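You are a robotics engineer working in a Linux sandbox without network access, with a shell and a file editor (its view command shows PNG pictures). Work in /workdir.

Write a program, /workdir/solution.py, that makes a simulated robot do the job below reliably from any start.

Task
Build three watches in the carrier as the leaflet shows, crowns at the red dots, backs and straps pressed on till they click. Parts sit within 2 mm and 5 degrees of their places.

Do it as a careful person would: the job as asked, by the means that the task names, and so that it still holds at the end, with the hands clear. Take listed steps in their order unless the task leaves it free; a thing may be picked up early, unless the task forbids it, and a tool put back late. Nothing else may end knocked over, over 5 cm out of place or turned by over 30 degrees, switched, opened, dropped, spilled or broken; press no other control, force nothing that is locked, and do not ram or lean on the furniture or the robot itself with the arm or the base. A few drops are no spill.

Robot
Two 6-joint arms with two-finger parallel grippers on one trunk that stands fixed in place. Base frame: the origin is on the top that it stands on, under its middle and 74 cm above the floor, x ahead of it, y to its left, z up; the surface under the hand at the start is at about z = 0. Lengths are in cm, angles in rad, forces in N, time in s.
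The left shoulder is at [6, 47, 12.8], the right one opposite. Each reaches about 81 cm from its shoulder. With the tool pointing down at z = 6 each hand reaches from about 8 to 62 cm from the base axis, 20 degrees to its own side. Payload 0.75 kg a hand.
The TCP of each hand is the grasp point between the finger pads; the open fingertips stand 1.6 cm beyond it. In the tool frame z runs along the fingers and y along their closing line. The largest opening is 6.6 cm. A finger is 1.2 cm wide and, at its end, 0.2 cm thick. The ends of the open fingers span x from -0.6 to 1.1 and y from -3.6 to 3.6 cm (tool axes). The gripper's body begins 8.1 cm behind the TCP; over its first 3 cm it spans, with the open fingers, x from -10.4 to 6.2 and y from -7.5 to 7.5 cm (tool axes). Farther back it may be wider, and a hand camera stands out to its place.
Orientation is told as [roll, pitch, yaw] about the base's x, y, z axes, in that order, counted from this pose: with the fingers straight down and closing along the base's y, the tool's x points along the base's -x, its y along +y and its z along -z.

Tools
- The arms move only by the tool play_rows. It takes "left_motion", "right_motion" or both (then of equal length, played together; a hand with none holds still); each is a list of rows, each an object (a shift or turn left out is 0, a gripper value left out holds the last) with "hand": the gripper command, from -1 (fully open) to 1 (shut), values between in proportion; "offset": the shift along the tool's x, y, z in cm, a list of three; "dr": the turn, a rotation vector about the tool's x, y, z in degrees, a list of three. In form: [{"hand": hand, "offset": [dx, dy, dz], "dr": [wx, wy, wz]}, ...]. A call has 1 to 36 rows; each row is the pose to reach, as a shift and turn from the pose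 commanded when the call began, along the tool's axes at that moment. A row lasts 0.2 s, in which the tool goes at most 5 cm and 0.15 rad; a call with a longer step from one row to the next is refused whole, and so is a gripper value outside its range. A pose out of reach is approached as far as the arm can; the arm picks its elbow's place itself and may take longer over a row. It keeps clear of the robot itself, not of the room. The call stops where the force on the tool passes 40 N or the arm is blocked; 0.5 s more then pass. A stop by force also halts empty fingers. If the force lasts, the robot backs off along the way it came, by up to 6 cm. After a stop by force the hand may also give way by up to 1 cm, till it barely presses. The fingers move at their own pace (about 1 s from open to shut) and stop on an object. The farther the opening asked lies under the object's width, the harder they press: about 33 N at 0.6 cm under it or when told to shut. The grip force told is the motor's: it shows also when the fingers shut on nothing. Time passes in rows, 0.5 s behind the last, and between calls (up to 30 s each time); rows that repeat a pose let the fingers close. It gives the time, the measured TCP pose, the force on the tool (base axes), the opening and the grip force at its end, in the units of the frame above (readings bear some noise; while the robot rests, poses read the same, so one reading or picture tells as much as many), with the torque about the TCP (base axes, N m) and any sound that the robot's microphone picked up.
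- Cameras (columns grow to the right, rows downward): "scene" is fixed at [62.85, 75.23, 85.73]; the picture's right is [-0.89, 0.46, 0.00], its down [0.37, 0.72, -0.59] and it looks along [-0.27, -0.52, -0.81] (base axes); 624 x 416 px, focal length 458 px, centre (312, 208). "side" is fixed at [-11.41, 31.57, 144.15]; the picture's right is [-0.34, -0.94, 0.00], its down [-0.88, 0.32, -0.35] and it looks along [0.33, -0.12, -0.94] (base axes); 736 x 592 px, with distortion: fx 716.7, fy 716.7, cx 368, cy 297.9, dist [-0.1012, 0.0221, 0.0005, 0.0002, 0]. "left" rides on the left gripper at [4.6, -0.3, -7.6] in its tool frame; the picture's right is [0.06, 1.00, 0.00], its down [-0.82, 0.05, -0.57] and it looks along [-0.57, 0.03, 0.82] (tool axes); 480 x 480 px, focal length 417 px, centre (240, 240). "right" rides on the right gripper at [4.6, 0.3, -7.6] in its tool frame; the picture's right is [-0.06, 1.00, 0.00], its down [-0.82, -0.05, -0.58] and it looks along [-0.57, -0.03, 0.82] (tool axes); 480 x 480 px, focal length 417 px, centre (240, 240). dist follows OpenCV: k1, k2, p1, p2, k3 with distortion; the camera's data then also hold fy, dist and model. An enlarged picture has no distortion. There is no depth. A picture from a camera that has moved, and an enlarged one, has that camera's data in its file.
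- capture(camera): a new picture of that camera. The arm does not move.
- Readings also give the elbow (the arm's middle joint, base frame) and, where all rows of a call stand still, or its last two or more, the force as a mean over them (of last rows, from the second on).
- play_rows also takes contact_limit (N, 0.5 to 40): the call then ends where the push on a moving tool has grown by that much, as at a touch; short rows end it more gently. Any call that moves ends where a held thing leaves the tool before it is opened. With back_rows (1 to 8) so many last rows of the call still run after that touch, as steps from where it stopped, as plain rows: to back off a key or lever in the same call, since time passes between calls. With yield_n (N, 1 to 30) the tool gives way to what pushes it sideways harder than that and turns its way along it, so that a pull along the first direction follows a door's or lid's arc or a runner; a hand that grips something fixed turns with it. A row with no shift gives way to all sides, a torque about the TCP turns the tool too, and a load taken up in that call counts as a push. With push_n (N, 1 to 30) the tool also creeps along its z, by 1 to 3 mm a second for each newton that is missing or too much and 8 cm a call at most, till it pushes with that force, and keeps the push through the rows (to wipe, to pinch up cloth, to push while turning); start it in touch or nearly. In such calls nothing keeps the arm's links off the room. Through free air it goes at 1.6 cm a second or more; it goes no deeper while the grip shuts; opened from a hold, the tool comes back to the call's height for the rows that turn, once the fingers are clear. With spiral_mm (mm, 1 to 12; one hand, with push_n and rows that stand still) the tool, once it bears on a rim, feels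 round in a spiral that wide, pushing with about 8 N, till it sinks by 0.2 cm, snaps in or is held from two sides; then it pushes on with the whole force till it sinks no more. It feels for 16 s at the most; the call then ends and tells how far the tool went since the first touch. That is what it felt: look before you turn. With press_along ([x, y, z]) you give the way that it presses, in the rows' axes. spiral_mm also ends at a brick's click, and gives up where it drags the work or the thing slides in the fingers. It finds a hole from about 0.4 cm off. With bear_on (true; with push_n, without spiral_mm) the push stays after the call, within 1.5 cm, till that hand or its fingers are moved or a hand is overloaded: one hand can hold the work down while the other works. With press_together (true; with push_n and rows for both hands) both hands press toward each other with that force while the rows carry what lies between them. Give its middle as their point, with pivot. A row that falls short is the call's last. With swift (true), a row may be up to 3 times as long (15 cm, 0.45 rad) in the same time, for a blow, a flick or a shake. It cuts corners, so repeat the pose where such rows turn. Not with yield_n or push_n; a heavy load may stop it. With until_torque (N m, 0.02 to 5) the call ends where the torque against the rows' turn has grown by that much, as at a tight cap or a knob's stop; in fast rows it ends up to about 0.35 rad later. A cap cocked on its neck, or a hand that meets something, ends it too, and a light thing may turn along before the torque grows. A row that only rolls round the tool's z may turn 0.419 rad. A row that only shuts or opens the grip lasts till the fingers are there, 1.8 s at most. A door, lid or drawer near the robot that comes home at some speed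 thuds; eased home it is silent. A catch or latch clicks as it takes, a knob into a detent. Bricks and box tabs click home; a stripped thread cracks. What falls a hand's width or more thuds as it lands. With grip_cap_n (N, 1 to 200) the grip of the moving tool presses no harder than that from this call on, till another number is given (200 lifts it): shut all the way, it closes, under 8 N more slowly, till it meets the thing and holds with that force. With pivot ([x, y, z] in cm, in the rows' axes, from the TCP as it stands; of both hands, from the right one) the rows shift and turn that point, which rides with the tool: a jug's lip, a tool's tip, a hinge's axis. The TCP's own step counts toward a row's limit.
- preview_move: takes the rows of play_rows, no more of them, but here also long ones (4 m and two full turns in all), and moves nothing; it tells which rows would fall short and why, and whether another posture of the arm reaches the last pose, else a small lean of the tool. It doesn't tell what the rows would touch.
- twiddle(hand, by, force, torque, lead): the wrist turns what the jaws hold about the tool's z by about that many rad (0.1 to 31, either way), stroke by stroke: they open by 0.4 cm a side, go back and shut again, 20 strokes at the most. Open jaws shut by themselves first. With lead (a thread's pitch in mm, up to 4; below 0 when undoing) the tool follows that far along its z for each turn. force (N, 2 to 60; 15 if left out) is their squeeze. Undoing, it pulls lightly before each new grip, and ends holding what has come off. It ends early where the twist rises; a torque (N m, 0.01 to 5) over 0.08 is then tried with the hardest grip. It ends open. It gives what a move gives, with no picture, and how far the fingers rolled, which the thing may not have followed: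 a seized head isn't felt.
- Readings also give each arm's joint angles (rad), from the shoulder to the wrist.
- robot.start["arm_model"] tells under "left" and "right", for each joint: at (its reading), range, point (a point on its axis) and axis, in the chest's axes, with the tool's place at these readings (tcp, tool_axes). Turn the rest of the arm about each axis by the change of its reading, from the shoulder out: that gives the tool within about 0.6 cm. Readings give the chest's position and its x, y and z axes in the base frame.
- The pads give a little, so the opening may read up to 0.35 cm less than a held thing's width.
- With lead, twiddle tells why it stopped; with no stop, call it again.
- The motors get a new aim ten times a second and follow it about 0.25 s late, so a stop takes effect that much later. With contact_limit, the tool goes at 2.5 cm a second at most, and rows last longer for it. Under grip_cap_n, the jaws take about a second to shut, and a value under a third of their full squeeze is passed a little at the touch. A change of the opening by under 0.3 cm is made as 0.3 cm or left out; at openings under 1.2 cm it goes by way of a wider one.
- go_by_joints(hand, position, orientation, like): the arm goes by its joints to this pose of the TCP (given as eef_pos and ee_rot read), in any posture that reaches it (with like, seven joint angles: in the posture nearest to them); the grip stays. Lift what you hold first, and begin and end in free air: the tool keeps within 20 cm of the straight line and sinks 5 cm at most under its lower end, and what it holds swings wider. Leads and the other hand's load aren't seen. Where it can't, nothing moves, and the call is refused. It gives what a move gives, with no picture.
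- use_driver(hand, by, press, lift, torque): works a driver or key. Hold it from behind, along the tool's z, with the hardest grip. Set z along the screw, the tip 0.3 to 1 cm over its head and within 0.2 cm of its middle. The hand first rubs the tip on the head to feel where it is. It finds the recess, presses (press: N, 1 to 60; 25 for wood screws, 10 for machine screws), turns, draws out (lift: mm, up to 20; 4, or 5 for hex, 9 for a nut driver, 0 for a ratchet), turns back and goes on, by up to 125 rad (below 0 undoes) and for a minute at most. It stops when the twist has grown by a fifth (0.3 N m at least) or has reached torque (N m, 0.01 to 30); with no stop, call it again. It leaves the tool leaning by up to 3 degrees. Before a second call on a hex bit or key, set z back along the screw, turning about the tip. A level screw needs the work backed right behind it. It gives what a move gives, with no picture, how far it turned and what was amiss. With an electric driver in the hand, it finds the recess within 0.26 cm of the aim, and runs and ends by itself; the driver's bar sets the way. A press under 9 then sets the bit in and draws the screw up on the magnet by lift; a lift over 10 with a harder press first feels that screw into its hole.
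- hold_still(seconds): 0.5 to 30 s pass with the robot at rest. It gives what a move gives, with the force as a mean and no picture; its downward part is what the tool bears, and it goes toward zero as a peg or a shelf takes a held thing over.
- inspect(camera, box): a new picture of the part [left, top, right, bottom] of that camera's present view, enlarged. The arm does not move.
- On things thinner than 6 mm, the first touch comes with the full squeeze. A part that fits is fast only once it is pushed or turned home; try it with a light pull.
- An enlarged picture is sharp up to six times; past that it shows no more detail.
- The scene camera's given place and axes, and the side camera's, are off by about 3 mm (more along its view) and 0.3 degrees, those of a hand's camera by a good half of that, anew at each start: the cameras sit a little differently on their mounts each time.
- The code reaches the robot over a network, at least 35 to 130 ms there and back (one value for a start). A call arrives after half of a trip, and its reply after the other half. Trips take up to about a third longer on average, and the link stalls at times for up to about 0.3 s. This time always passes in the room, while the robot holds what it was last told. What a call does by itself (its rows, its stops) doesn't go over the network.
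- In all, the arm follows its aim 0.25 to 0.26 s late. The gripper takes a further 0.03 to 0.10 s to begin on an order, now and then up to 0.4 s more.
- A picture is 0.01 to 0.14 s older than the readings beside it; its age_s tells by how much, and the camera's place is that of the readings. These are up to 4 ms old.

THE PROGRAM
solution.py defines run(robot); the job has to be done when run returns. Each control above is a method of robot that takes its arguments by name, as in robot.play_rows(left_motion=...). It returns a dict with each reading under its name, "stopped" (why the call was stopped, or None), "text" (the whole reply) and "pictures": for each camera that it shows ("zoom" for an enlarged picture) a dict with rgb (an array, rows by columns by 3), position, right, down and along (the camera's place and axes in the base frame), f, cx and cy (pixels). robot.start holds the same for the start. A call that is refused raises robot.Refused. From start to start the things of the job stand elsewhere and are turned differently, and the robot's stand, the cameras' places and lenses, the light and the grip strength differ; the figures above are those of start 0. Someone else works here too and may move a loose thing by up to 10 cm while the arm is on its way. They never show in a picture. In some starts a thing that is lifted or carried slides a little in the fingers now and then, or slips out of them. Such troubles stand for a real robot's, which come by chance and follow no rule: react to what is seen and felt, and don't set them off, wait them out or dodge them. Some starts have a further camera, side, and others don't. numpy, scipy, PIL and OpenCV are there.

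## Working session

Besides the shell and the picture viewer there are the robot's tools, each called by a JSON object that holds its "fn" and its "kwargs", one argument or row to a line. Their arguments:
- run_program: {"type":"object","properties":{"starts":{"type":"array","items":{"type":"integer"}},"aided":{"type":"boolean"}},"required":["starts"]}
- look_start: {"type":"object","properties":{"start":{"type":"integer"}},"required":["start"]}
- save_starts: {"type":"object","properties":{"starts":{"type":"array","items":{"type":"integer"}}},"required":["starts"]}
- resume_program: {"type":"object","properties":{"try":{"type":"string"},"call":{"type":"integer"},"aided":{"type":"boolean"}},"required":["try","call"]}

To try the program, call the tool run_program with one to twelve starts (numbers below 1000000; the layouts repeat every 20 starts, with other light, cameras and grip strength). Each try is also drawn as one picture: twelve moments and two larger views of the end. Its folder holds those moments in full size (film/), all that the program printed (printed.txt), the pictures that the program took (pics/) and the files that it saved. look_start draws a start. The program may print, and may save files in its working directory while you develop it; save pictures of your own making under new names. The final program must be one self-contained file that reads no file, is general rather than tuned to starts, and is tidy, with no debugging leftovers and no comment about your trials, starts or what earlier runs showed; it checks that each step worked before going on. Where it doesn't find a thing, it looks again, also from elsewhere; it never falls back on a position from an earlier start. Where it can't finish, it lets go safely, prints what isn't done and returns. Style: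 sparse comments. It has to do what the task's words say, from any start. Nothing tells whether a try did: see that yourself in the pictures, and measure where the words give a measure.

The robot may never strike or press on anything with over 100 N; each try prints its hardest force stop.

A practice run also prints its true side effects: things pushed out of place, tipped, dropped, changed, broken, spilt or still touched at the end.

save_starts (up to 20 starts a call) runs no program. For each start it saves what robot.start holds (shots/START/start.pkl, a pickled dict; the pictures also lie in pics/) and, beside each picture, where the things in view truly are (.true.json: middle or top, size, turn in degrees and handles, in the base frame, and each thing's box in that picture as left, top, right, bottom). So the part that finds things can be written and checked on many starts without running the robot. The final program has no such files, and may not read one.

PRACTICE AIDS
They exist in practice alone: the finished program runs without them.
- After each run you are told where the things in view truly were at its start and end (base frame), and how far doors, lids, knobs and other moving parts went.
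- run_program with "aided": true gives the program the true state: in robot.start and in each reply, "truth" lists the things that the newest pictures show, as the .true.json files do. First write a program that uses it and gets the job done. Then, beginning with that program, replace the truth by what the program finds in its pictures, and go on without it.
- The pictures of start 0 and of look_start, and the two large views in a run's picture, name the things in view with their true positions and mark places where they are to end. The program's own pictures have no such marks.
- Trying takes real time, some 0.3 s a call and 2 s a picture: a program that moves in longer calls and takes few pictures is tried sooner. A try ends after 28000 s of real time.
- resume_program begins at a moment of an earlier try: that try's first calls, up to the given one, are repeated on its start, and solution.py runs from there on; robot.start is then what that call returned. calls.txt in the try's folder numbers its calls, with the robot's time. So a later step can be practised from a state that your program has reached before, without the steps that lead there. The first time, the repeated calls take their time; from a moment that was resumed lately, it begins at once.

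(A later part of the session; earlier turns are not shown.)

```bash
cd /workdir && sed -n 252,350p src/g_job.py; cat mk.sh sm.sh lg.sh body.py hooks.py resume.py
```

```text
        """Fit the held part, which can only slide and turn between the pads."""
        part = arm.held

        def attempt(pitch, loose, slide):
            grasp = pose(R=turn([0, pitch, 0])) @ arm.grasp
            R, p = inv(grasp)[:3, :3], inv(grasp)[:3, 3]
            spread = np.block([[R, np.cross(p, R.T).T], [np.zeros((3, 3)), R]])
            spread *= [0.1 * loose, 0.03, 0.1 * loose, 0.008, 0.02 * loose, 0.008]
            return self.locate(arm, pic, part, arm.mount @ grasp, spread @ spread.T, others, 'plate', slide)

        if arm.opening < 1:
            raise Trouble('the %s has slipped from the fingers' % part.label)
        best = attempt(0, 1, 0)
        if best.share < 0.75:
            rival = max((attempt(pitch, 5, 30) for pitch in (0, 0.12, -0.12, 0.3, -0.3, 0.55, -0.55)), key=lambda f: f.count * f.share)
            if rival.count * rival.share > 1.3 * best.count * best.share:
                best = rival
        if best.share < 0.4:
            raise Trouble('the %s is not in the fingers as it was' % part.label)
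        arm.grasp = inv(arm.mount) @ best.M

    def measure(self, arm, pic, part, doubt, slide=8):
        """Fit a part that lies on the carrier; says whether it showed."""
        f = self.locate(arm, pic, part, pic.M @ part.at, doubt, self.scene(arm, pic, pic.M, part), 'plate', slide)
        if f.share > 0.5 and f.count > 25:
            part.at = inv(pic.M) @ f.M
            return True
        return False

    def shift_watch(self, arm, pic, lane):
        """The case has some play in its nest, and what is in it goes along."""
        case, *inside = [p for p in self.parts if p.lane == lane and p.done]
        before = case.at
        if self.measure(arm, pic, case, [0.1, 0.1, 0.003, 0.001, 0.001, 0.02]):
            for part in inside:
                part.at = case.at @ inv(before) @ part.at

    # ------------------------------------------------------------ finding a part

    def sightings(self, pic, part, lost=False):
        """Where a picture shows such a part as it was laid out or, if it is lost, lying anyhow."""
        key = part.name, lost
        if key not in pic.found:
            heading = None if lost or part.name == 'case' else yaw_of(self.carrier)
            grounds = (('mat', 0.0), ('plate', 1.1), ('tray', 1.1)) if lost else ((part.kind.ground, part.kind.z),)
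            pic.found[key] = [s for ground, z in grounds for s in detect(pic, part.name, ground, z, heading)]
        age = self.shots.index(pic)
        for tint, T, _ in sorted(pic.found[key], key=lambda s: -s[2]):
            printed = part.name != 'case' and T[0, 3] > self.carrier[0, 3] + 21 and abs(T[1, 3]) < 40
            gone = any(name == part.name and when > age and norm(T[:2, 3] - xy) < 3 for name, xy, when in self.gone)
            known = any(p.name == part.name and p.at is not None and norm(apart(self.on_carrier(pic.arm, p.at), T)[:2]) < 2
                        for p in self.parts)
            if tint == part.tint and not (printed or gone or known):
                T = T if tilt_of(T) > 0.17 else flat(*T[:3, 3], yaw_of(T))
                if part.name == 'back' and abs(wrap(yaw_of(T) - yaw_of(self.carrier))) > np.pi / 2:
                    T = T @ flat(yaw=np.pi)
                yield T

    def guesses(self, part):
        """Where the part may lie: where it was lost, else as seen before, else in new pictures, at last from all sides."""
        side = part.kind.side
        for heading in np.radians([0, 70, -70]):
            for xy in part.trail:
                arm = min(self.arms.values(), key=lambda arm: norm(xy - arm.chain.shoulder[:2]))
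                pic = self.shoot(arm, *xy, heading, 18.0)
                if pic:
                    seen = [*self.sightings(pic, part), *self.sightings(pic, part, True)]
                    yield from sorted((T for T in seen if norm(T[:2, 3] - xy) < 16), key=lambda T: norm(T[:2, 3] - xy))
        if not part.trail:
            for pic in self.shots[::-1]:
                if pic.arm.side == side:
                    yield from self.sightings(pic, part)
            while self.fresh[side]:
                x, y, heading = self.fresh[side].pop(0)
                pic = self.shoot(self.arms[side], x, y, np.radians(heading))
                if pic:
                    yield from self.sightings(pic, part)
        views = [(arm, x, y, np.radians(h)) for arm in self.arms.values() for x, y, h in VIEWS[arm.side]]
        for arm, x, y, heading in sorted(views, key=lambda view: view[0].side != side):
            pic = self.shoot(arm, x, y, heading + 0.25, 20.0)
            if pic:
                yield from self.sightings(pic, part)
                yield from self.sightings(pic, part, True)

    def find(self, part):
        """The pose of a part, checked from close by; None if it lies on the carrier, where its place is noted."""
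        for guess in self.guesses(part):
            plan = self.plan(part, lambda arm: guess)
            if plan is None:
                continue
            arm, _, grip, _ = plan
            middle = apply(guess, bounds(part.name).mean(0))
            self.gone.append((part.name, guess[:2, 3], len(self.shots)))
            pic = self.shoot(arm, *middle[:2], heading_of(guess @ grip), 13.0)
            for lost in (False, True) if pic else ():
                seen = [T for T in self.sightings(pic, part, lost) if part.tint or norm(apart(T, guess)[:2]) < 4]
                if seen:
                    T = min(seen, key=lambda T: norm(apart(T, guess)[:2]))
                    self.gone.append((part.name, T[:2, 3], len(self.shots)))
# sh mk.sh [RUN CALL]
cd /workdir
python - "$@" <<'P' > resume.py
import sys,glob,pickle,base64,os
if len(sys.argv)<3: print('RESUME=None')
else:
    f=glob.glob('runs/%s*'%sys.argv[1])[0]+'/state.pkl'; n=int(sys.argv[2])
    print('RESUME=(%d,%r)'%(n,base64.b64encode(pickle.load(open(f,'rb'))[n]) if os.path.exists(f) else None))
P
cat src/*.py resume.py hooks.py survey.py body.py > solution.py; python -c "import solution"
# summary of the notable lines
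for r in "$@"; do for d in runs/$r*; do echo == $d; grep -E '^\[.*\](   ! |   EVENT|   TRUTH|   servo False| INSTALL.*False|  seen.*False|  pressed.*False| Traceback)' $d/log.txt | grep -v "heard: snap" | cut -c1-${W:-150} | head -${N:-30}; done; done
for r in "$@"; do echo == $r; grep -v 'fit p' runs/$r*/log.txt | cut -c1-200; done
VERBOSE=True; ATTEMPTS=9; SHOTS=70; TRUTH=True
def body(job):
    job.find_carrier()
    for part in job.parts:
        if not part.done and (part.base is None or part.base.done): job.install(part)
    print('missing',[p.label for p in job.parts if not p.done])
def run(robot): _main(robot, body)


# ================= development hooks
import pickle, time, sys, traceback
np.set_printoptions(suppress=True, linewidth=200)
_T0 = time.time(); _fit = fit; _fits = []; _n = [0]; _job = [None]; _LOG = []
_out = []; _calls = [0]
def say(*a):
    if not _out: _out.append(open('log.txt', 'w', buffering=1))
    print('[%4.0f c%d]' % (max(x.reply.get('clock', 0) for x in _job[0].arms.values()), _calls[0]), *a, file=_out[0])
def _name(shape):
    j = _job[0]
    if shape is j.shape: return 'carrier'
    return next((p.name for p in j.parts if p.shape is shape), '?')
def fit(pic, shape, M0, doubt, others=(), ground='mat', slide=0, reach=8, **k):
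    f = _fit(pic, shape, M0, doubt, others, ground, slide, reach, **k)
    if sys._getframe(1).f_code.co_name not in ('attempt',) and hasattr(pic, 'eye') and _job[0].shape is not None:
        d = step_of(inv(M0) @ f.M)
        if VERBOSE: say('    fit p%d %s share %.2f n %d err %.2f moved' % (pic.n, _name(shape), f.share, f.count, f.error), np.round(d[:3], 2), np.round(np.degrees(d[3:]), 1))
        pic.fits = [g for g in getattr(pic, 'fits', []) if g[0] is not shape] + [(shape, f)]
        _LOG.append(dict(n=pic.n, name=_name(shape), M0=M0, M=f.M, doubt=doubt, ground=ground, slide=slide, reach=reach, share=f.share, tint=next((p.tint for p in _job[0].parts if p.shape is shape), None),
                         others=[(_name(s), next((p.tint for p in _job[0].parts if p.shape is s), None), M) for s, M in others], opening=pic.opening))
        im = pic.rgb[..., ::-1].astype(np.uint8).copy()
        for _, g in pic.fits:
            if hasattr(g, 'marks'):
                for uv, ok in zip(pic.project(apply(g.M, g.marks.X)), g.good):
                    cv2.circle(im, tuple(int(v) for v in np.round(uv * 8)), 6, (0, 255, 0) if ok else (0, 0, 255), -1, cv2.LINE_AA, 3)
        cv2.imwrite('o%03d.jpg' % pic.n, im[::-1, ::-1], [cv2.IMWRITE_JPEG_QUALITY, 92])
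    return f
_look = Arm.look; _PICS = []
def _look2(self):
    pic = _look(self); _n[0] += 1; pic.n = _n[0]; pic.opening = self.opening
    _PICS.append(dict(n=pic.n, side=self.side, png=cv2.imencode('.png', pic.rgb.astype(np.uint8))[1], f=pic.f, centre=pic.centre, size=pic.size, told=pic.told, eye=pic.eye, mount=self.mount, opening=self.opening))
    return pic
Arm.look = _look2
_enlarge = Arm.enlarge
def _enlarge2(self, pic, at, size):
    z = _enlarge(self, pic, at, size); _n[0] += 1; z.n = _n[0]; z.opening = self.opening
    _PICS.append(dict(n=z.n, side=self.side, png=cv2.imencode('.png', z.rgb.astype(np.uint8))[1], f=z.f, centre=z.centre, size=z.size, told=z.told, eye=z.eye, mount=self.mount, opening=self.opening))
    return z
Arm.enlarge = _enlarge2
_seated = Part.seated
def _seated2(self):
    r = _seated(self)
    if sys._getframe(1).f_code.co_name == 'inspect': say(' seen p%d' % _n[0], self.name, _s(inv(self.seat) @ self.at), r if self.fault()[0] < 2 else 'away')
    return r
Part.seated = _seated2
def _trace(cls, name, show):
    old = getattr(cls, name)
    def new(self, *a, **k):
        try:
            r = old(self, *a, **k)
        except Trouble as e:
            say('  !', name, e); raise
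        show(self, r, *a, **k); return r
    setattr(cls, name, new)
def _p(T): return np.round(np.r_[T[:3, 3], np.degrees(yaw_of(T) if T[2, 2] > 0 else heading_of(T))], 2)
def _s(T): d = step_of(T); return '%s %s' % (np.round(d[:3], 2), np.round(np.degrees(d[3:]), 1))
def _servo(self, r, arm, observe, goal, *a, **k):
    g = arm.grasp if arm.held else np.eye(4); m = apart(goal() @ g, arm.hand @ g); say('  servo', r, 'p%d' % _n[0], np.round(m[:3], 2), np.round(np.degrees(m[3:]), 1), 'r %.0f' % arm.span(arm.hand))
_trace(Job, 'servo', _servo)
_trace(Job, 'find', lambda s, r, part: say('FOUND', part.label, _p(r if r is not None else part.at), 'p%d' % _n[0]))
_trace(Job, 'pick', lambda s, r, arm, part, hold, grip, T: say(' picked', part.label, arm.side, 'heading %.0f lean %.0f' % (np.degrees(heading_of(grip)), np.degrees(np.arccos(-grip[2, 2]))), 'opening', arm.opening, arm.reply[arm.side + '_grip_force'], _s(arm.grasp @ grip)))
_trace(Job, 'put', lambda s, r, arm, spot: say(' put', 'seat' if spot is None else spot[:2, 3]))
_trace(Job, 'install', lambda s, r, part: say('INSTALL', part.label, part.done, 'real %.0f' % (time.time() - _T0)))
_trace(Job, 'press', lambda s, r, part, again: say(' pressed', part.label, part.clicked))
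_trace(Job, 'nudge', lambda s, r, part: say(' nudged', part.label))
_trace(Job, 'find_carrier', lambda s, r: say('carrier', _p(s.carrier), [p.label for p in s.parts[:3]]))
_send = Arm.send
def _send2(self, steps, opening=None, **o):
    r = _send(self, steps, opening, **o)
    if r['stopped'] or 'heard' in r['text']: say('   EVENT', (r['stopped'] or '')[:90], [l for l in r['text'].split('\n') if 'heard' in l])
    if opening is not None and len(steps) == 2: say('   fingers %.2f ->' % opening, self.opening, r[self.side + '_grip_force'], _p(self.hand))
    if sys._getframe(2).f_code.co_name == 'press': say('   press', r[self.side + '_contact_force'], _p(self.hand))
    return r
Arm.send = _send2
class _Robot:
    def __init__(self, r):
        self.r = r; self.start = r.start; self.Refused = r.Refused
        if RESUME: _calls[0] = RESUME[0]
        if not all(s in r.start.get('pictures', {}) for s in ('left', 'right')):
            self.start = dict(r.start); self.start.update(self.hold_still(seconds=1.0))
            self.start['pictures'] = {s: self.capture(camera=s)['pictures'][s] for s in ('left', 'right')}
            self.start['arm_model'] = r.start['arm_model']
    def __getattr__(self, name):
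        def call(**k):
            reply = getattr(self.r, name)(**k); _calls[0] += 1; return reply
        return call
_guesses = Job.guesses
def _guesses2(self, part):
    n = len(self.shots)
    for g in _guesses(self, part):
        say('  guess', _p(g)); yield g
_shoot = Job.shoot; _sweep = [0]
def _shoot2(self, *a, **k):
    _sweep[0] += 1
    if _sweep[0] > SHOTS: raise SystemError('too many views')
    return _shoot(self, *a, **k)
Job.shoot = _shoot2; Job.guesses = _guesses2; SHOTS = 50
_recover = Job.recover
def _truth(job, name=None):
    r = job.arms['left'].robot.r; seen = {}
    for cam in ('scene', 'side', 'left', 'right'):
        try: t = r.capture(camera=cam).get('truth') or []; _calls[0] += 1
        except Exception: continue
        for x in (t['things'] if isinstance(t, dict) and 'things' in t else t): seen[x['name'], tuple(x.get('centre', ()))] = x
    key = {'holed': 'holed', 'buckle': 'buckle', 'back': 'back', 'case': 'case', 'board': 'board', 'cell': 'cell', None: ''}[name]
    return ['%s %s y%s t%s' % (x['name'].split()[0], x.get('centre'), x.get('yaw'), x.get('tilt')) for x in seen.values() if key in x['name']]
_part = [None]
def _recover2(self, blind=False):
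    _recover(self, blind); part = _part[0]
    if TRUTH and part.at is None: say('  TRUTH', part.name, '; '.join(_truth(self, part.name)), 'trail', np.round(part.trail).tolist())
Job.recover = _recover2; TRUTH = False
_STATES = {}
def _save(job):
    _STATES[_calls[0]] = pickle.dumps(dict(
        parts=[(p.name, p.lane, p.tint, p.at, p.trail, p.done) for p in job.parts], carrier=job.carrier, tints=job.tints,
        arms={s: {k: getattr(a, k) for k in ('levels', 'carriers', 'mounts', 'trim', 'sent', 'parked', 'mount', 'socket')} for s, a in job.arms.items()}))
    pickle.dump(_STATES, open('state.pkl', 'wb'))
def _restore(job, data):
    d = pickle.loads(data); job.carrier = d['carrier']; job.prepare(d['tints'])
    for p, (name, lane, tint, at, last, done) in zip(job.parts, d['parts']): p.at, p.trail, p.done = at, last, done
    for s, a in job.arms.items(): a.__dict__.update(d['arms'][s])
_install = Job.install
def _install2(self, part):
    _part[0] = part; _save(self); _install(self, part); _save(self)
Job.install = _install2
def _main(robot, body):
    job = _job[0] = Job(_Robot(robot))
    try:
        if RESUME and RESUME[1]:
            import base64; _restore(job, base64.b64decode(RESUME[1])); job.find_carrier = lambda: None
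        body(job)
    except BaseException:
        say(traceback.format_exc()); print(traceback.format_exc()[-400:])
    finally:
        pickle.dump((_PICS, _LOG), open('log.pkl', 'wb'))
        print('real', time.time() - _T0)
RESUME=None
```

{"fn": "run_program", "kwargs": {
  "starts": [40,43,25,47,31,58],
  "aided": true
}}

```text
start 40: the simulator could not run this start; take another

start 43: the simulator could not run this start; take another

start 25: the simulator could not run this start; take another

start 47: the simulator could not run this start; take another

start 31: the simulator could not run this start; take another

start 58: the simulator could not run this start; take another
```

```bash
cd /workdir && ls -la runs | tail -12 && wc solution.py && python -c "import solution; print('ok')" && df -h /workdir | tail -1 && du -sh runs
```

```text
drwxr-xr-x  4 agent agent 4096 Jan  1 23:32 040_start25
drwxr-xr-x  4 agent agent 4096 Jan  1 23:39 040_start31
drwxr-xr-x  4 agent agent 4096 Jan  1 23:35 040_start40
drwxr-xr-x  4 agent agent 4096 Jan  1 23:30 040_start43
drwxr-xr-x  4 agent agent 4096 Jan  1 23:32 040_start47
drwxr-xr-x  4 agent agent 4096 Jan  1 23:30 040_start58
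drwxr-xr-x  4 agent agent 4096 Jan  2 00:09 041_start25
drwxr-xr-x  4 agent agent 4096 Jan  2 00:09 041_start31
drwxr-xr-x  4 agent agent 4096 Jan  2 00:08 041_start40
drwxr-xr-x  4 agent agent 4096 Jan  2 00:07 041_start43
drwxr-xr-x  4 agent agent 4096 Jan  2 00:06 041_start47
drwxr-xr-x  4 agent agent 4096 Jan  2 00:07 041_start58
 1742 10985 87343 solution.py
ok
/dev/vda        252G  3.7G   78G   5% /
2.2G	runs
```

```bash
cd /workdir && for d in runs/041*; do echo $d; ls $d | grep -v '^o[0-9]' | head -20; tail -3 $d/log.txt | cut -c1-200; tail -5 $d/printed.txt; done
```

```text
runs/041_start25
log.txt
pics
printed.txt
solution.py
state.pkl
[1152 c678]     fit p259 carrier share 0.95 n 118 err 0.56 moved [ 0.01 -0.01  0.  ] [ 0.3 -0.1 -0.2]
[1152 c678]     fit p259 buckle share 1.00 n 86 err 0.30 moved [ 0.02 -0.01 -0.02] [-0.  -0.  -0.4]
[1152 c678]     fit p259 carrier share 0.96 n 119 err 0.58 moved [ 0.  0. -0.] [-0. -0.  0.]
the left arm was stopped: stopped in row 12 (left hand): the held thing left the tool; the commanded pose is now the measured one
the back of the black watch has slipped from the fingers
the back of the black watch was not found
runs/041_start31
log.txt
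pics
printed.txt
solution.py
state.pkl
[1108 c744]     fit p278 carrier share 0.96 n 133 err 0.31 moved [-0.07  0.25 -0.08] [0.2 0.5 0.2]
[1108 c744]     fit p278 holed share 0.99 n 223 err 0.37 moved [-0.   -0.04 -0.05] [ 0.1  0.  -0.1]
[1108 c744]     fit p278 carrier share 0.96 n 133 err 0.31 moved [ 0.  0. -0.] [0. 0. 0.]
the right arm was stopped: stopped in row 5 (right hand): the held thing left the tool; the commanded pose is now the measured one
runs/041_start40
log.txt
pics
printed.txt
solution.py
state.pkl
[1115 c778]  pressed buckle strap of the white watch True
[1115 c778] INSTALL buckle strap of the white watch True real 878
[1115 c778]   guess [  28.35  -22.8     1.45 -112.12]
the carrier is not where it was
the back of the black watch is not where it was put
the fingers did not get down round the back of the black watch
the carrier is not where it was
the carrier is not where it was
runs/041_start43
log.txt
pics
printed.txt
solution.py
state.pkl
[1110 c742]     fit p274 holed share 1.00 n 21 err 0.12 moved [-0.17 -0.   -0.11] [ 0.6  2.8 -1. ]
[1110 c742]   ! press the holed strap of the black watch is not where it was let go
[1110 c746]   TRUTH holed black [43.2, -2.0, 2.1] y-90.0 t0; white [41.4, -38.5, 1.3] y-112.0 t0; pink [43.3, -18.2, 2.1] y-91.0 t0 trail [[36.0, -3.0]]
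the holed strap of the black watch is not where it was let go
runs/041_start47
log.txt
pics
printed.txt
solution.py
state.pkl
[ 917 c690]   guess [ 22.53  17.55   2.09 -89.88]
[ 935 c694]   guess [ 22.24  17.47   2.07 -90.01]
[ 954 c699]   guess [ 35.98 -31.71   1.25 -86.34]
the case of the pink watch did not go down into its place
the back of the white watch did not go down into its place
the buckle strap of the black watch is not where it was let go
runs/041_start58
log.txt
pics
printed.txt
solution.py
state.pkl
[1129 c730]   guess [  34.94  -34.75    1.1  -111.37]
[1135 c732]   guess [  34.94  -34.75    1.1  -111.38]
[1142 c734]   guess [  34.94  -34.75    1.1  -111.38]
the fingers missed the cell of the white watch
the fingers missed the cell of the white watch
the right arm was stopped: stopped in row 19 (right hand): the held thing left the tool; the commanded pose is now the measured one
```

```bash
cd /workdir && N=40 W=230 sh sm.sh 041; for d in runs/041*; do echo $d; grep -c 'INSTALL.*True' $d/log.txt; grep INSTALL $d/log.txt | tail -1; done; du -sh runs/041*
```

```text
== runs/041_start25
[ 190 c105]   servo False p38 [0.05 0.01 0.13] [-0.8 -0.1 -0. ] r 53
[ 198 c114]   servo False p42 [0.08 0.08 0.15] [ 0.2  0.  -0.2] r 53
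[ 636 c438]   ! put the left arm was stopped: stopped in row 12 (left hand): the held thing left the tool; the commanded pose is now the measured one
[ 641 c442]   ! put the back of the black watch has slipped from the fingers
[ 642 c447]   TRUTH back black [28.5, 4.7, 2.0] y-105.0 t30; white [20.1, -28.7, 1.6] y-78.0 t0; pink [30.0, -8.0, 2.6] y-90.0 t0 trail [[22.0, -0.0], [22.0, 0.0], [21.0, -4.0]]
[ 904 c517]   ! find the back of the black watch was not found
[ 904 c517] INSTALL back of the black watch False real 690
== runs/041_start31
[  74 c36]   servo False p13 [-0.05 -0.01  0.14] [ 0.4 -0.5  0.3] r 59
[ 392 c272]   servo False p111 [0.02 0.07 0.02] [-0.5  0.2 -0.1] r 44
[ 478 c357]  seen p157 cell [0.04 0.01 0.14] [ 0.4 -0.3 -0.9] False
[ 856 c607]   ! pick the right arm was stopped: stopped in row 5 (right hand): the held thing left the tool; the commanded pose is now the measured one
[ 860 c615]   TRUTH buckle black [18.1, 8.0, 2.2] y-90.0 t0; white [28.1, -19.3, 1.4] y-75.0 t0; pink [18.1, -8.1, 2.2] y-90.0 t0 trail [[28.0, -19.0], [29.0, -18.0], [28.0, -19.0]]
== runs/041_start40
[  93 c57]   servo False p21 [ 0.02 -0.    0.15] [0.1 0.4 0. ] r 41
[ 294 c201]  seen p78 cell [0.04 0.01 0.15] [-0.   0.3  0.4] False
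[ 310 c212]  seen p82 cell [-0.01 -0.1   0.16] [-2.5  1.6  0.5] False
[ 327 c224]  seen p86 cell [-0.08 -0.11  0.16] [-2.5  1.6 -0.1] False
[ 340 c236]   ! pick the fingers missed the cell of the pink watch
[ 402 c297]  seen p125 cell [0.06 0.03 0.21] [ 0.3 -0.4 -0.3] False
[ 417 c308]  seen p129 cell [ 0.03 -0.11  0.2 ] [-2.7 -1.2 -0.9] False
[ 435 c321]  seen p133 cell [ 0.03 -0.1   0.22] [-3.2 -1.3 -1. ] False
[ 449 c333]   ! pick the fingers missed the cell of the white watch
[ 466 c345]  seen p143 cell [ 0.01 -0.05  0.23] [-3.5 -1.7 -0.8] False
[ 481 c356]  seen p147 cell [-0.04 -0.04  0.22] [-3.3 -1.5 -0.8] False
[ 502 c370]   ! pick the left arm was stopped: stopped in row 4 (left hand): the held thing left the tool; the commanded pose is now the measured one
[ 506 c378]   TRUTH cell silver [34.7, 17.9, 2.2] y-90.0 t0; silver [34.8, 10.0, 2.0] y-90.0 t0; silver [34.6, 2.0, 2.0] y-90.0 t0 trail [[35.0, 10.0], [35.0, 10.0], [35.0, 10.0]]
[ 626 c457]   ! put the carrier is not where it was
[ 631 c462]   ! servo the carrier is not where it was
[ 631 c462]   ! put the carrier is not where it was
[ 641 c472]   TRUTH back black [25.5, 6.0, 1.3] y-90.0 t0; white [24.6, -12.0, 1.6] y-111.0 t0; pink [35.0, 2.0, 2.6] y-90.0 t0 trail [[25.0, 6.0]]
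[ 680 c489]   ! servo the back of the black watch is not where it was put
[ 680 c489]   ! pick the back of the black watch is not where it was put
[ 682 c494]   TRUTH back black [25.5, 6.0, 1.3] y-90.0 t0; white [24.6, -12.0, 1.6] y-111.0 t0; pink [35.0, 2.0, 2.6] y-90.0 t0 trail [[26.0, 6.0]]
[ 714 c513]   servo False p199 [ 0.01 -0.09  0.29] [-0.5 -0.3 -0.3] r 45
[ 714 c513]   ! pick the fingers did not get down round the back of the black watch
[ 800 c569]   ! servo the carrier is not where it was
[ 800 c569]   ! put the carrier is not where it was
[ 805 c573]   ! put the carrier is not where it was
[ 813 c582]   TRUTH back black [35.0, 18.0, 2.6] y-92.0 t0; white [25.5, 5.9, 1.3] y-90.0 t0; pink [35.0, 2.0, 2.6] y-90.0 t0 trail [[25.0, 6.0]]
== runs/041_start43
[ 482 c294]  seen p109 cell [0.02 0.07 0.16] [0.4 0.1 0.4] False
[ 614 c408]  seen p167 cell [-0.01  0.08  0.18] [-0.3  0.5 -0.1] False
[1110 c742]   ! press the holed strap of the black watch is not where it was let go
[1110 c746]   TRUTH holed black [43.2, -2.0, 2.1] y-90.0 t0; white [41.4, -38.5, 1.3] y-112.0 t0; pink [43.3, -18.2, 2.1] y-91.0 t0 trail [[36.0, -3.0]]
== runs/041_start47
[  63 c39]   servo False p13 [ 0.03 -0.08  0.27] [-0.1 -0.3 -0. ] r 49
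[  71 c48]   servo False p17 [0.04 0.06 0.14] [ 0.8 -0.2 -0.4] r 49
[  79 c58]   servo False p22 [-0.02  0.02  0.15] [-0.2  0.2  0.3] r 49
[  88 c68]   servo False p26 [-0.03 -0.02  0.16] [0.4 0.1 0.1] r 49
[  88 c68]   ! put the case of the pink watch did not go down into its place
[ 653 c501]   servo False p204 [0.02 0.07 0.16] [-0.2 -0.1 -0.4] r 60
[ 660 c509]   servo False p208 [0.02 0.07 0.19] [ 0.5 -0.9 -0.5] r 60
[ 668 c518]   servo False p212 [0.07 0.08 0.2 ] [ 0.4 -0.5 -0.4] r 61
[ 676 c527]   servo False p216 [0.08 0.05 0.21] [ 0.3 -0.3 -0. ] r 61
[ 676 c527]   ! put the back of the white watch did not go down into its place
[ 903 c682]   ! press the buckle strap of the black watch is not where it was let go
[ 903 c686]   TRUTH buckle black [18.1, 18.0, 2.2] y-90.0 t0; white [35.2, -9.3, 1.4] y-95.0 t0; pink [18.0, 1.9, 2.2] y-90.0 t0 trail [[24.0, 17.0]]
== runs/041_start58
[  78 c38]   servo False p14 [0.01 0.06 0.17] [0.1 0.3 0.1] r 49
[ 397 c251]  seen p96 cell [ 0.03 -0.03  0.15] [-1.2 -0.1 -0.5] False
[ 476 c322]  seen p132 cell [0.02 0.   0.18] [-0.5 -0.2 -0.4] False
[ 496 c335]  seen p136 cell [-0.07 -0.07  0.2 ] [-3.5 -1.4 -0. ] False
[ 512 c346]  seen p140 cell [-0.06 -0.07  0.21] [-3.6 -1.5 -0.3] False
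[ 527 c359]   ! pick the fingers missed the cell of the white watch
[ 546 c372]  seen p150 cell [-0.06 -0.09  0.2 ] [-3.6 -1.5 -0.6] False
[ 562 c383]  seen p154 cell [-0.06 -0.05  0.2 ] [-3.6 -1.5 -0.5] False
[ 587 c401]   ! pick the fingers missed the cell of the white watch
[ 604 c413]  seen p166 cell [0.03 0.05 0.17] [-3.4 -1.9  0.7] False
[ 622 c425]  seen p170 cell [-0.04  0.04  0.18] [-3.  -1.9  0.6] False
[ 622 c425] INSTALL cell of the white watch False real 471
[ 708 c477]   ! put the right arm was stopped: stopped in row 19 (right hand): the held thing left the tool; the commanded pose is now the measured one
[ 711 c484]   TRUTH back black [27.8, -5.3, 1.3] y-108.0 t0; white [30.9, -23.1, 1.6] y-110.0 t0; pink [35.0, -8.0, 2.6] y-90.0 t0 trail [[28.0, -9.0], [27.0, -21.0], [26.0, -37.0]]
runs/041_start25
13
[1126 c662] INSTALL buckle strap of the black watch True real 872
runs/041_start31
16
[ 996 c695] INSTALL holed strap of the pink watch True real 755
runs/041_start40
15
[1115 c778] INSTALL buckle strap of the white watch True real 878
runs/041_start43
16
[1034 c697] INSTALL holed strap of the pink watch True real 757
runs/041_start47
13
[ 809 c621] INSTALL buckle strap of the pink watch True real 659
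runs/041_start58
14
[1069 c714] INSTALL buckle strap of the white watch True real 779
79M	runs/041_start25
100M	runs/041_start31
106M	runs/041_start40
86M	runs/041_start43
102M	runs/041_start47
98M	runs/041_start58
```

```bash
cd /workdir && for d in runs/041*; do echo $d $(ls $d/pics | wc -l) $(ls $d/pics/*.png | wc -l) $(ls $d/o*.jpg | wc -l) $(stat -c %y $d/log.txt $d/solution.py $d/printed.txt| cut -c12-19) $(ls -t $d/pics | head -1) $(stat -c %y $d/pics/$(ls -t $d/pics | head -1) | cut -c12-19); done; for d in runs/040*; do echo $d $(ls $d/pics/*.png | wc -l) $(tail -1 $d/calls.txt | cut -c1-100) $(grep real $d/printed.txt); done; free -m; cat /sys/fs/cgroup/memory.max 2>/dev/null; cat /sys/fs/cgroup/memory.events 2>/dev/null; dmesg 2>/dev/null | tail -5; uptime
```

```text
runs/041_start25 534 267 191 00:33:37 23:54:03 00:05:33 000_left.json 00:00:00
runs/041_start31 572 286 233 00:09:15 23:54:14 00:05:03 000_left.json 00:00:00
runs/041_start40 602 301 234 00:08:54 23:54:13 00:04:32 000_left.json 00:00:00
runs/041_start43 576 288 238 00:08:04 23:54:03 00:08:00 000_left.json 00:00:00
runs/041_start47 574 287 226 00:07:06 23:54:03 00:06:13 000_left.json 00:00:00
runs/041_start58 554 277 223 00:08:47 23:54:04 00:02:52 000_left.json 00:00:00
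runs/040_start25 126 309 514.1 s capture real 492.95829582214355
runs/040_start31 333 805 1074.7 s capture real 910.339209318161
runs/040_start40 286 605 711.5 s capture real 673.8107645511627
runs/040_start43 88 219 352.5 s capture real 356.6695489883423
runs/040_start47 137 332 442.0 s inspect real 466.2925183773041
runs/040_start58 91 226 361.4 s capture real 363.543936252594
               total        used        free      shared  buff/cache   available
Mem:            3984         335        3581          13         300        3648
Swap:              0           0           0
 01:42:27 up  5:23,  0 users,  load average: 0.00, 0.01, 1.40
```

```bash
cd /workdir && cat src/a_geom.py src/b_view.py
```

```text
import re
from functools import lru_cache

import cv2
import numpy as np
from scipy.spatial.transform import Rotation

inv = np.linalg.inv
norm = np.linalg.norm
DOWN = np.diag([-1.0, 1.0, -1.0])


# ---------------------------------------------------------------- poses (4 x 4, cm)

def pose(p=(0, 0, 0), R=None):
    T = np.eye(4)
    T[:3, 3] = p
    if R is not None:
        T[:3, :3] = R
    return T


def turn(w):
    return Rotation.from_rotvec(w).as_matrix()


def turn_of(R):
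    return Rotation.from_matrix(R[:3, :3]).as_rotvec()


def flat(x=0.0, y=0.0, z=0.0, yaw=0.0):
    return pose((x, y, z), turn([0, 0, yaw]))


def step_pose(v):
    return pose(v[:3], turn(v[3:]))


def step_of(T):
    return np.r_[T[:3, 3], turn_of(T)]


def yaw_of(T):
    return np.arctan2(T[1, 0] - T[0, 1], T[0, 0] + T[1, 1])


def tilt_of(T):
    return np.arccos(np.clip(T[2, 2], -1, 1))


def wrap(a):
    return (a + np.pi) % (2 * np.pi) - np.pi


def apply(T, X):
    return np.asarray(X, float) @ T[:3, :3].T + T[:3, 3]


def unit(v):
    return v / np.maximum(norm(v, axis=-1, keepdims=True), 1e-9)


# ---------------------------------------------------------------- shapes

def rect(x0, x1, y0, y1):
    return np.array([[x0, y0], [x1, y0], [x1, y1], [x0, y1]], float)


def rounded(a, b, r, n=4, at=(0, 0)):
    ang = np.linspace(0, np.pi / 2, n + 1)
    return np.array([[sx * (a - r) + r * np.cos(t + k * np.pi / 2), sy * (b - r) + r * np.sin(t + k * np.pi / 2)]
                     for k, (sx, sy) in enumerate([(1, 1), (-1, 1), (-1, -1), (1, -1)]) for t in ang]) + at


def disc(x, y, r, n=12):
    ang = np.arange(n) * 2 * np.pi / n
    return np.c_[x + r * np.cos(ang), y + r * np.sin(ang)]


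def raised(outline, z):
    return np.c_[outline, np.full(len(outline), z)]


class Shape:
    """A union of convex solids, each with a material."""

    def __init__(self):
        self.solids, self.edges, self.planes = [], [], None

    def loft(self, rings, material, sharp=True):
        rings = np.array(rings, float)
        middle = rings.mean((0, 1))
        nxt = np.roll(rings, -1, 1)
        sides = unit(np.cross(nxt[1:] - rings[:-1], rings[1:] - nxt[:-1]))
        mids = (rings[1:] + rings[:-1] + nxt[1:] + nxt[:-1]) / 4
        sides *= np.sign(((mids - middle) * sides).sum(-1, keepdims=True))
        caps = unit(np.cross(rings[[0, -1]] - middle, nxt[[0, -1]] - middle).sum(1))
        caps *= np.sign(((rings[[0, -1]].mean(1) - middle) * caps).sum(-1, keepdims=True))
        normals = np.vstack([sides.reshape(-1, 3), caps])
        on = np.vstack([mids.reshape(-1, 3), rings[[0, -1]].mean(1)])
        self.solids.append((normals, (normals * on).sum(1), rings.reshape(-1, 3), material))
        if sharp:
            n = rings.shape[1]
            faces = np.concatenate([np.tile(caps[0], (1, n, 1)), sides, np.tile(caps[1], (1, n, 1))])
            self.edges.append(np.stack([rings, nxt, faces[:-1], faces[1:]], 2).reshape(-1, 4, 3))
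            self.edges.append(np.stack([rings[:-1], rings[1:], np.roll(sides, 1, 1), sides], 2).reshape(-1, 4, 3))
        return self

    def prism(self, outline, z0, z1, material, sharp=True):
        return self.loft([raised(outline, z0), raised(outline, z1)], material, sharp)

    def label(self, outline, z, material):
        self.prism(outline, z - 0.01, z + 0.003, material)
        self.edges[-2:] = [self.edges[-2][len(outline):]]
        return self

    def ring(self, section, material):
        """A closed wall; section holds, for each corner of its cross-section, the outline that it follows."""
        section = np.array(section).transpose(1, 0, 2)
        for a, b in zip(section, np.roll(section, -1, 0)):
            self.loft([a, b], material)
            self.edges[-2:] = [self.edges[-1]]
        return self

    def lines(self):
        return np.concatenate(self.edges)

    def holds(self, X):
        """Which of the points X lie inside."""
        if self.planes is None:
            most = max(len(solid[1]) for solid in self.solids)
            self.planes = np.array([np.resize(np.c_[normals, -offsets], (most, 4)) for normals, offsets, _, _ in self.solids])
        return (self.planes @ np.c_[X, np.ones(len(X))].T < 0).all(1).any(0)


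# ---------------------------------------------------------------- fitting shapes to pictures

PAINT = {'mat': (60, 110, 150), 'plate': (92, 95, 104), 'tray': (135, 135, 142), 'gold': (212, 172, 98),
         'dot': (205, 35, 40), 'black': (38, 38, 41), 'white': (228, 226, 222), 'pink': (242, 152, 175),
         'screen': (150, 150, 156), 'flex': (225, 145, 30), 'pcb': (150, 28, 42), 'steel': (185, 183, 186),
         'tape': (205, 168, 15), 'lens': (25, 26, 30), 'green': (60, 180, 90), 'diode': (140, 148, 170),
         'foil': (185, 183, 186), 'mirror': (100, 100, 104), 'finger': (40, 40, 44), 'other': (205, 205, 210)}
MATERIALS = list(PAINT)
COLOURS = np.array(list(PAINT.values()), float)
PLATE_PAINT, TRAY, BLACK, TAPE, FOIL, MIRROR, FINGER, OTHER = map(
    MATERIALS.index, ('plate', 'tray', 'black', 'tape', 'foil', 'mirror', 'finger', 'other'))


class Picture:
    def __init__(self, data):
        self.rgb = np.asarray(data['rgb'])[..., :3].astype(np.float32)
        self.f = float(data['f'])
        self.centre = np.array([data['cx'], data['cy']], float) - 0.5
        self.size = np.array(self.rgb.shape[1::-1])
        u, _, vt = np.linalg.svd(np.array([data['right'], data['down'], data['along']], float).T)
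        self.told = pose(data['position'], u @ vt)
        self.cache = {}

    def project(self, Y):
        return Y[..., :2] / np.maximum(Y[..., 2:], 0.5) * self.f + self.centre

    def rays(self, uv):
        uv = np.asarray(uv, float)
        return np.concatenate([(uv - self.centre) / self.f, np.ones(uv.shape[:-1] + (1,))], -1)

    def inside(self, uv, margin=0):
        return ((uv >= margin) & (uv <= self.size - 1 - margin)).all(-1)

    def smooth(self, sigma):
        if sigma not in self.cache:
            self.cache[sigma] = cv2.GaussianBlur(self.rgb, (0, 0), sigma)
        return self.cache[sigma]

    def sample(self, uv, sigma=0.8):
        grid = uv.reshape(len(uv), -1, 2).astype(np.float32)
        got = cv2.remap(self.smooth(sigma), grid, None, cv2.INTER_LINEAR, borderMode=cv2.BORDER_REPLICATE)
        return got.reshape(uv.shape[:-1] + (3,))


def cast(pic, scene, uv, ground):
    """What the pixels uv see of scene, a list of (shape, pose in the camera): depth, material, normal, index."""
    rays = pic.rays(uv)
    depth = np.full(len(uv), 1e4)
    material = np.full(len(uv), MATERIALS.index(ground))
    normal = np.tile(scene[0][1][:3, 2], (len(uv), 1))
    owner = np.full(len(uv), -1)
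    for index, (shape, M) in enumerate(scene):
        eye = -M[:3, :3].T @ M[:3, 3]
        dirs = rays @ M[:3, :3]
        for normals, offsets, corners, name in shape.solids:
            Y = apply(M, corners)
            if Y[:, 2].min() > 0.5:
                box = pic.project(Y)
                near = np.flatnonzero(((uv >= box.min(0)) & (uv <= box.max(0))).all(1))
            else:
                near = np.arange(len(uv))
            if not len(near):
                continue
            slope = dirs[near] @ normals.T
            t = (offsets - normals @ eye) / np.where(np.abs(slope) < 1e-9, 1e-9, slope)
            enter = np.where(slope < 0, t, -1e9)
            first = enter.max(1)
            hit = (first < np.where(slope < 0, 1e9, t).min(1)) & (first > 0) & (first < depth[near])
            at = near[hit]
            depth[at], material[at], owner[at] = first[hit], MATERIALS.index(name), index
            normal[at] = normals[enter[hit].argmax(1)] @ M[:3, :3].T
    return depth, material, normal, owner


class Marks:
    """Points on the edges of scene[0] that the picture should show, with the change of colour across them."""

    def __init__(self, pic, scene, ground, creases=False, fingers=False):
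        shape, M = scene[0]
        E = shape.lines()
        eye = -M[:3, :3].T @ M[:3, 3]
        facing = (((eye - E[:, 0])[:, None] * E[:, 2:]).sum(-1) > 0).any(1)
        A, B = apply(M, E[:, 0]), apply(M, E[:, 1])
        length = norm(pic.project(A) - pic.project(B), axis=1)
        gap = np.clip(length[facing].sum() / 400, 3, 6)
        count = np.where(facing & (length > 2.5) & (np.maximum(A[:, 2], B[:, 2]) > 2),
                         np.clip(np.round(length / gap), 1, 150), 0).astype(int)
        edge = np.repeat(np.arange(len(E)), count)
        t = (np.arange(len(edge)) - np.repeat(np.cumsum(count) - count, count) + 0.5) / count[edge]
        Y = A[edge] + t[:, None] * (B - A)[edge]
        keep = pic.inside(pic.project(Y), 4) & (Y[:, 2] > 2)
        edge, t, Y = edge[keep], t[keep], Y[keep]
        uv = pic.project(Y)
        along = unit(pic.project(Y + 0.01 * unit(B - A)[edge]) - uv)
        across = along[:, ::-1] * [1, -1]
        wide = 4 + pic.f / 140
        probes = [uv + k * across for k in (-0.3, 0.3, -2.0, 2.0, -wide, wide)]
        depth, material, normal, owner = (a.reshape((6, len(uv)) + a.shape[1:])
                                          for a in cast(pic, scene, np.concatenate(probes), ground))
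        slack = 0.02 + 3 * Y[:, 2] / pic.f
        keep = (depth[:2].min(0) > Y[:, 2] - slack) & (owner[:2] == 0).any(0) & (material[:4] != OTHER).all(0)
        if not fingers:
            keep &= (material != FINGER).all(0)
        crease = material[0] == material[1]
        bent = ((normal[0] * normal[1]).sum(1) < 0.8) | (np.abs(depth[0] - depth[1]) > 0.15)
        colours = COLOURS[material[2:4]]
        change = colours[1] - colours[0]
        crease |= norm(change, axis=1) < 22
        # The light on a steep face is unknown, so there only the change of hue counts.
        steep = normal[2:4] @ M[:3, 2] < 0.7
        own = unit(np.where(steep[0][:, None], colours[0], colours[1]))
        hue = change - own * (change * own).sum(1, keepdims=True)
        by_hue = steep.any(0) & (norm(hue, axis=1) > 30) & (not fingers)
        change = np.where(by_hue[:, None], hue, change)
        keep &= (~crease | (bent & creases)) & (material[0] == material[2]) & (material[1] == material[3])
        self.edge, self.t, self.crease = edge[keep], t[keep], crease[keep]
        self.X = (E[edge, 0] + t[:, None] * (E[edge, 1] - E[edge, 0]))[keep]
        self.across, self.along = across[keep], along[keep]
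        self.change = np.where(self.crease[:, None], 3 ** -0.5, unit(change[keep]))
        shiny = np.isin(material[2:4], (FOIL, MIRROR)).any(0) & (material[2:4] != TAPE).all(0)
        self.weight = np.where(shiny & (pic.f > 600), 0.15, np.where(by_hue, 0.4, 1.0))[keep]
        # Glossy black may look lighter than the grey beside it.
        self.glossy = (((material[2:4] == BLACK) & ~steep).any(0) & np.isin(material[2:4], (PLATE_PAINT, TRAY)).any(0))[keep]

    def strength(self, slope, pick=slice(None), crease=0.6):
        """How well the colour slopes (mark, place, rgb) match."""
        s = (slope * self.change[pick, None]).sum(-1)
        return np.where(self.crease[pick, None], crease * np.abs(s), np.where(self.glossy[pick, None], np.maximum(s, -0.6 * s), s))

    def seek(self, pic, M, reach):
        """The best edge within reach px of each mark: its place and its strength."""
        uv = pic.project(apply(M, self.X))
        sigma = 0.8 if reach < 6 else 1.4
        k = np.arange(-np.ceil(reach) - 2, np.ceil(reach) + 2.1, 1.0)
        line = uv[:, None] + k[None, :, None] * self.across[:, None]
        profile = sum(pic.sample(line + s * self.along[:, None], sigma) for s in (-2, 0, 2)) / 3
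        s = self.strength((profile[:, 2:] - profile[:, :-2]) / 2)
        left, mid, right, k = s[:, :-2], s[:, 1:-1], s[:, 2:], k[2:-2]
        peak = (mid >= left) & (mid > right) & (mid > 0)
        best = np.where(peak, mid * np.exp(-0.5 * (k / (0.8 * reach)) ** 2), 0).argmax(1)
        i = np.arange(len(uv)), best
        shift = k[best] + 0.5 * (left[i] - right[i]) / np.minimum(left[i] - 2 * mid[i] + right[i], -1e-6) * peak[i]
        found = uv + shift[:, None] * self.across
        return found, np.where(peak[i] & pic.inside(found, 2), mid[i] * sigma / 0.8, 0)

    def slide(self, pic, M, reach):
        """The shift in the picture, up to reach px, at which the marks match best, and that match."""
        pick = np.arange(0, len(self.X), len(self.X) // 250 + 1)
        uv = pic.project(apply(M, self.X))
        best, score = np.zeros(2), 0.0
        while True:
            pitch = max(1.5, reach / 14)
            sigma = round(max(1.0, 0.6 * pitch), 1)
            k = np.arange(-np.ceil(reach / pitch), np.ceil(reach / pitch) + 0.1) * pitch
            shifts = best + np.stack(np.meshgrid(k, k), -1).reshape(-1, 2)
            at, n = uv[pick, None] + shifts, sigma * self.across[pick, None]
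            s = np.tanh(self.strength(pic.sample(at + n, sigma) - pic.sample(at - n, sigma), pick, 0.3) / 45) * pic.inside(at)
            total = s.mean(0)
            best, score = shifts[total.argmax()], total.max()
            if pitch <= 2.5:
                return best, score
            reach = 2.5 * pitch


def jacobian(pic, M, X, across):
    """How far each mark moves across its edge for a step of the shape in its own axes."""
    Y = apply(M, X)
    g = np.c_[across, -(across * Y[:, :2]).sum(1) / Y[:, 2]] * (pic.f / Y[:, 2:]) @ M[:3, :3]
    return np.c_[g, np.cross(X, g)]


class Fit:
    def __init__(self, M, share=0.0, count=0, spread=None, error=9.0):
        self.M, self.share, self.count, self.error = M, share, count, error
        self.spread = np.eye(6) if spread is None else spread


def fit(pic, shape, M0, doubt, others=(), ground='mat', slide=0, reach=8, creases=False, fingers=False):
    """Fit the pose of shape in the camera, from the guess M0 with the given doubts (own axes, cm and rad)."""
    M = M0.copy()
    prior = np.diag(1 / np.asarray(doubt, float) ** 2) if np.ndim(doubt) == 1 else inv(doubt)

    def look(crease):
        return Marks(pic, [(shape, M)] + list(others), ground, creases=crease, fingers=fingers)

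    marks = look(False)
    if len(marks.X) < 8:
        return Fit(M0)
    if slide:
        shift, _ = marks.slide(pic, M, slide)
        M[:2, 3] += shift * apply(M, marks.X)[:, 2].mean() / pic.f
    reaches = [r for r in (16, 11, 8, 5.5, 4, 3, 2.5, 2.5) if r <= reach]
    for k, r in enumerate(reaches):
        if (k == 0 and slide) or r in (8, 4) or (creases and r == 3):
            marks = look(creases and r <= 3)
            if len(marks.X) < 8:
                return Fit(M0)
        found, strength = marks.seek(pic, M, r)
        trust = np.clip((strength - 1.0) / 6, 0, 1) * marks.weight
        for _ in range(3):
            miss = ((found - pic.project(apply(M, marks.X))) * marks.across).sum(1)
            J = jacobian(pic, M, marks.X, marks.across)
            w = trust / (1 + (miss / (0.3 * r)) ** 2) ** 2 / (0.6 * r) ** 2
            H = J.T @ (J * w[:, None]) + prior
            M = M @ step_pose(np.linalg.solve(H, J.T @ (w * miss) - prior @ step_of(inv(M0) @ M)))
    good = (np.abs(miss) < 1.5) & (strength > 2)
    sure = ~marks.crease
    result = Fit(M, np.average(good[sure], weights=marks.weight[sure]) if sure.any() else 0.0, int(good.sum()), inv(H),
                 float(np.sqrt((miss[good] ** 2).mean())) if good.any() else 9.0)
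    result.marks, result.good, result.found = marks, good, found
    return result
```

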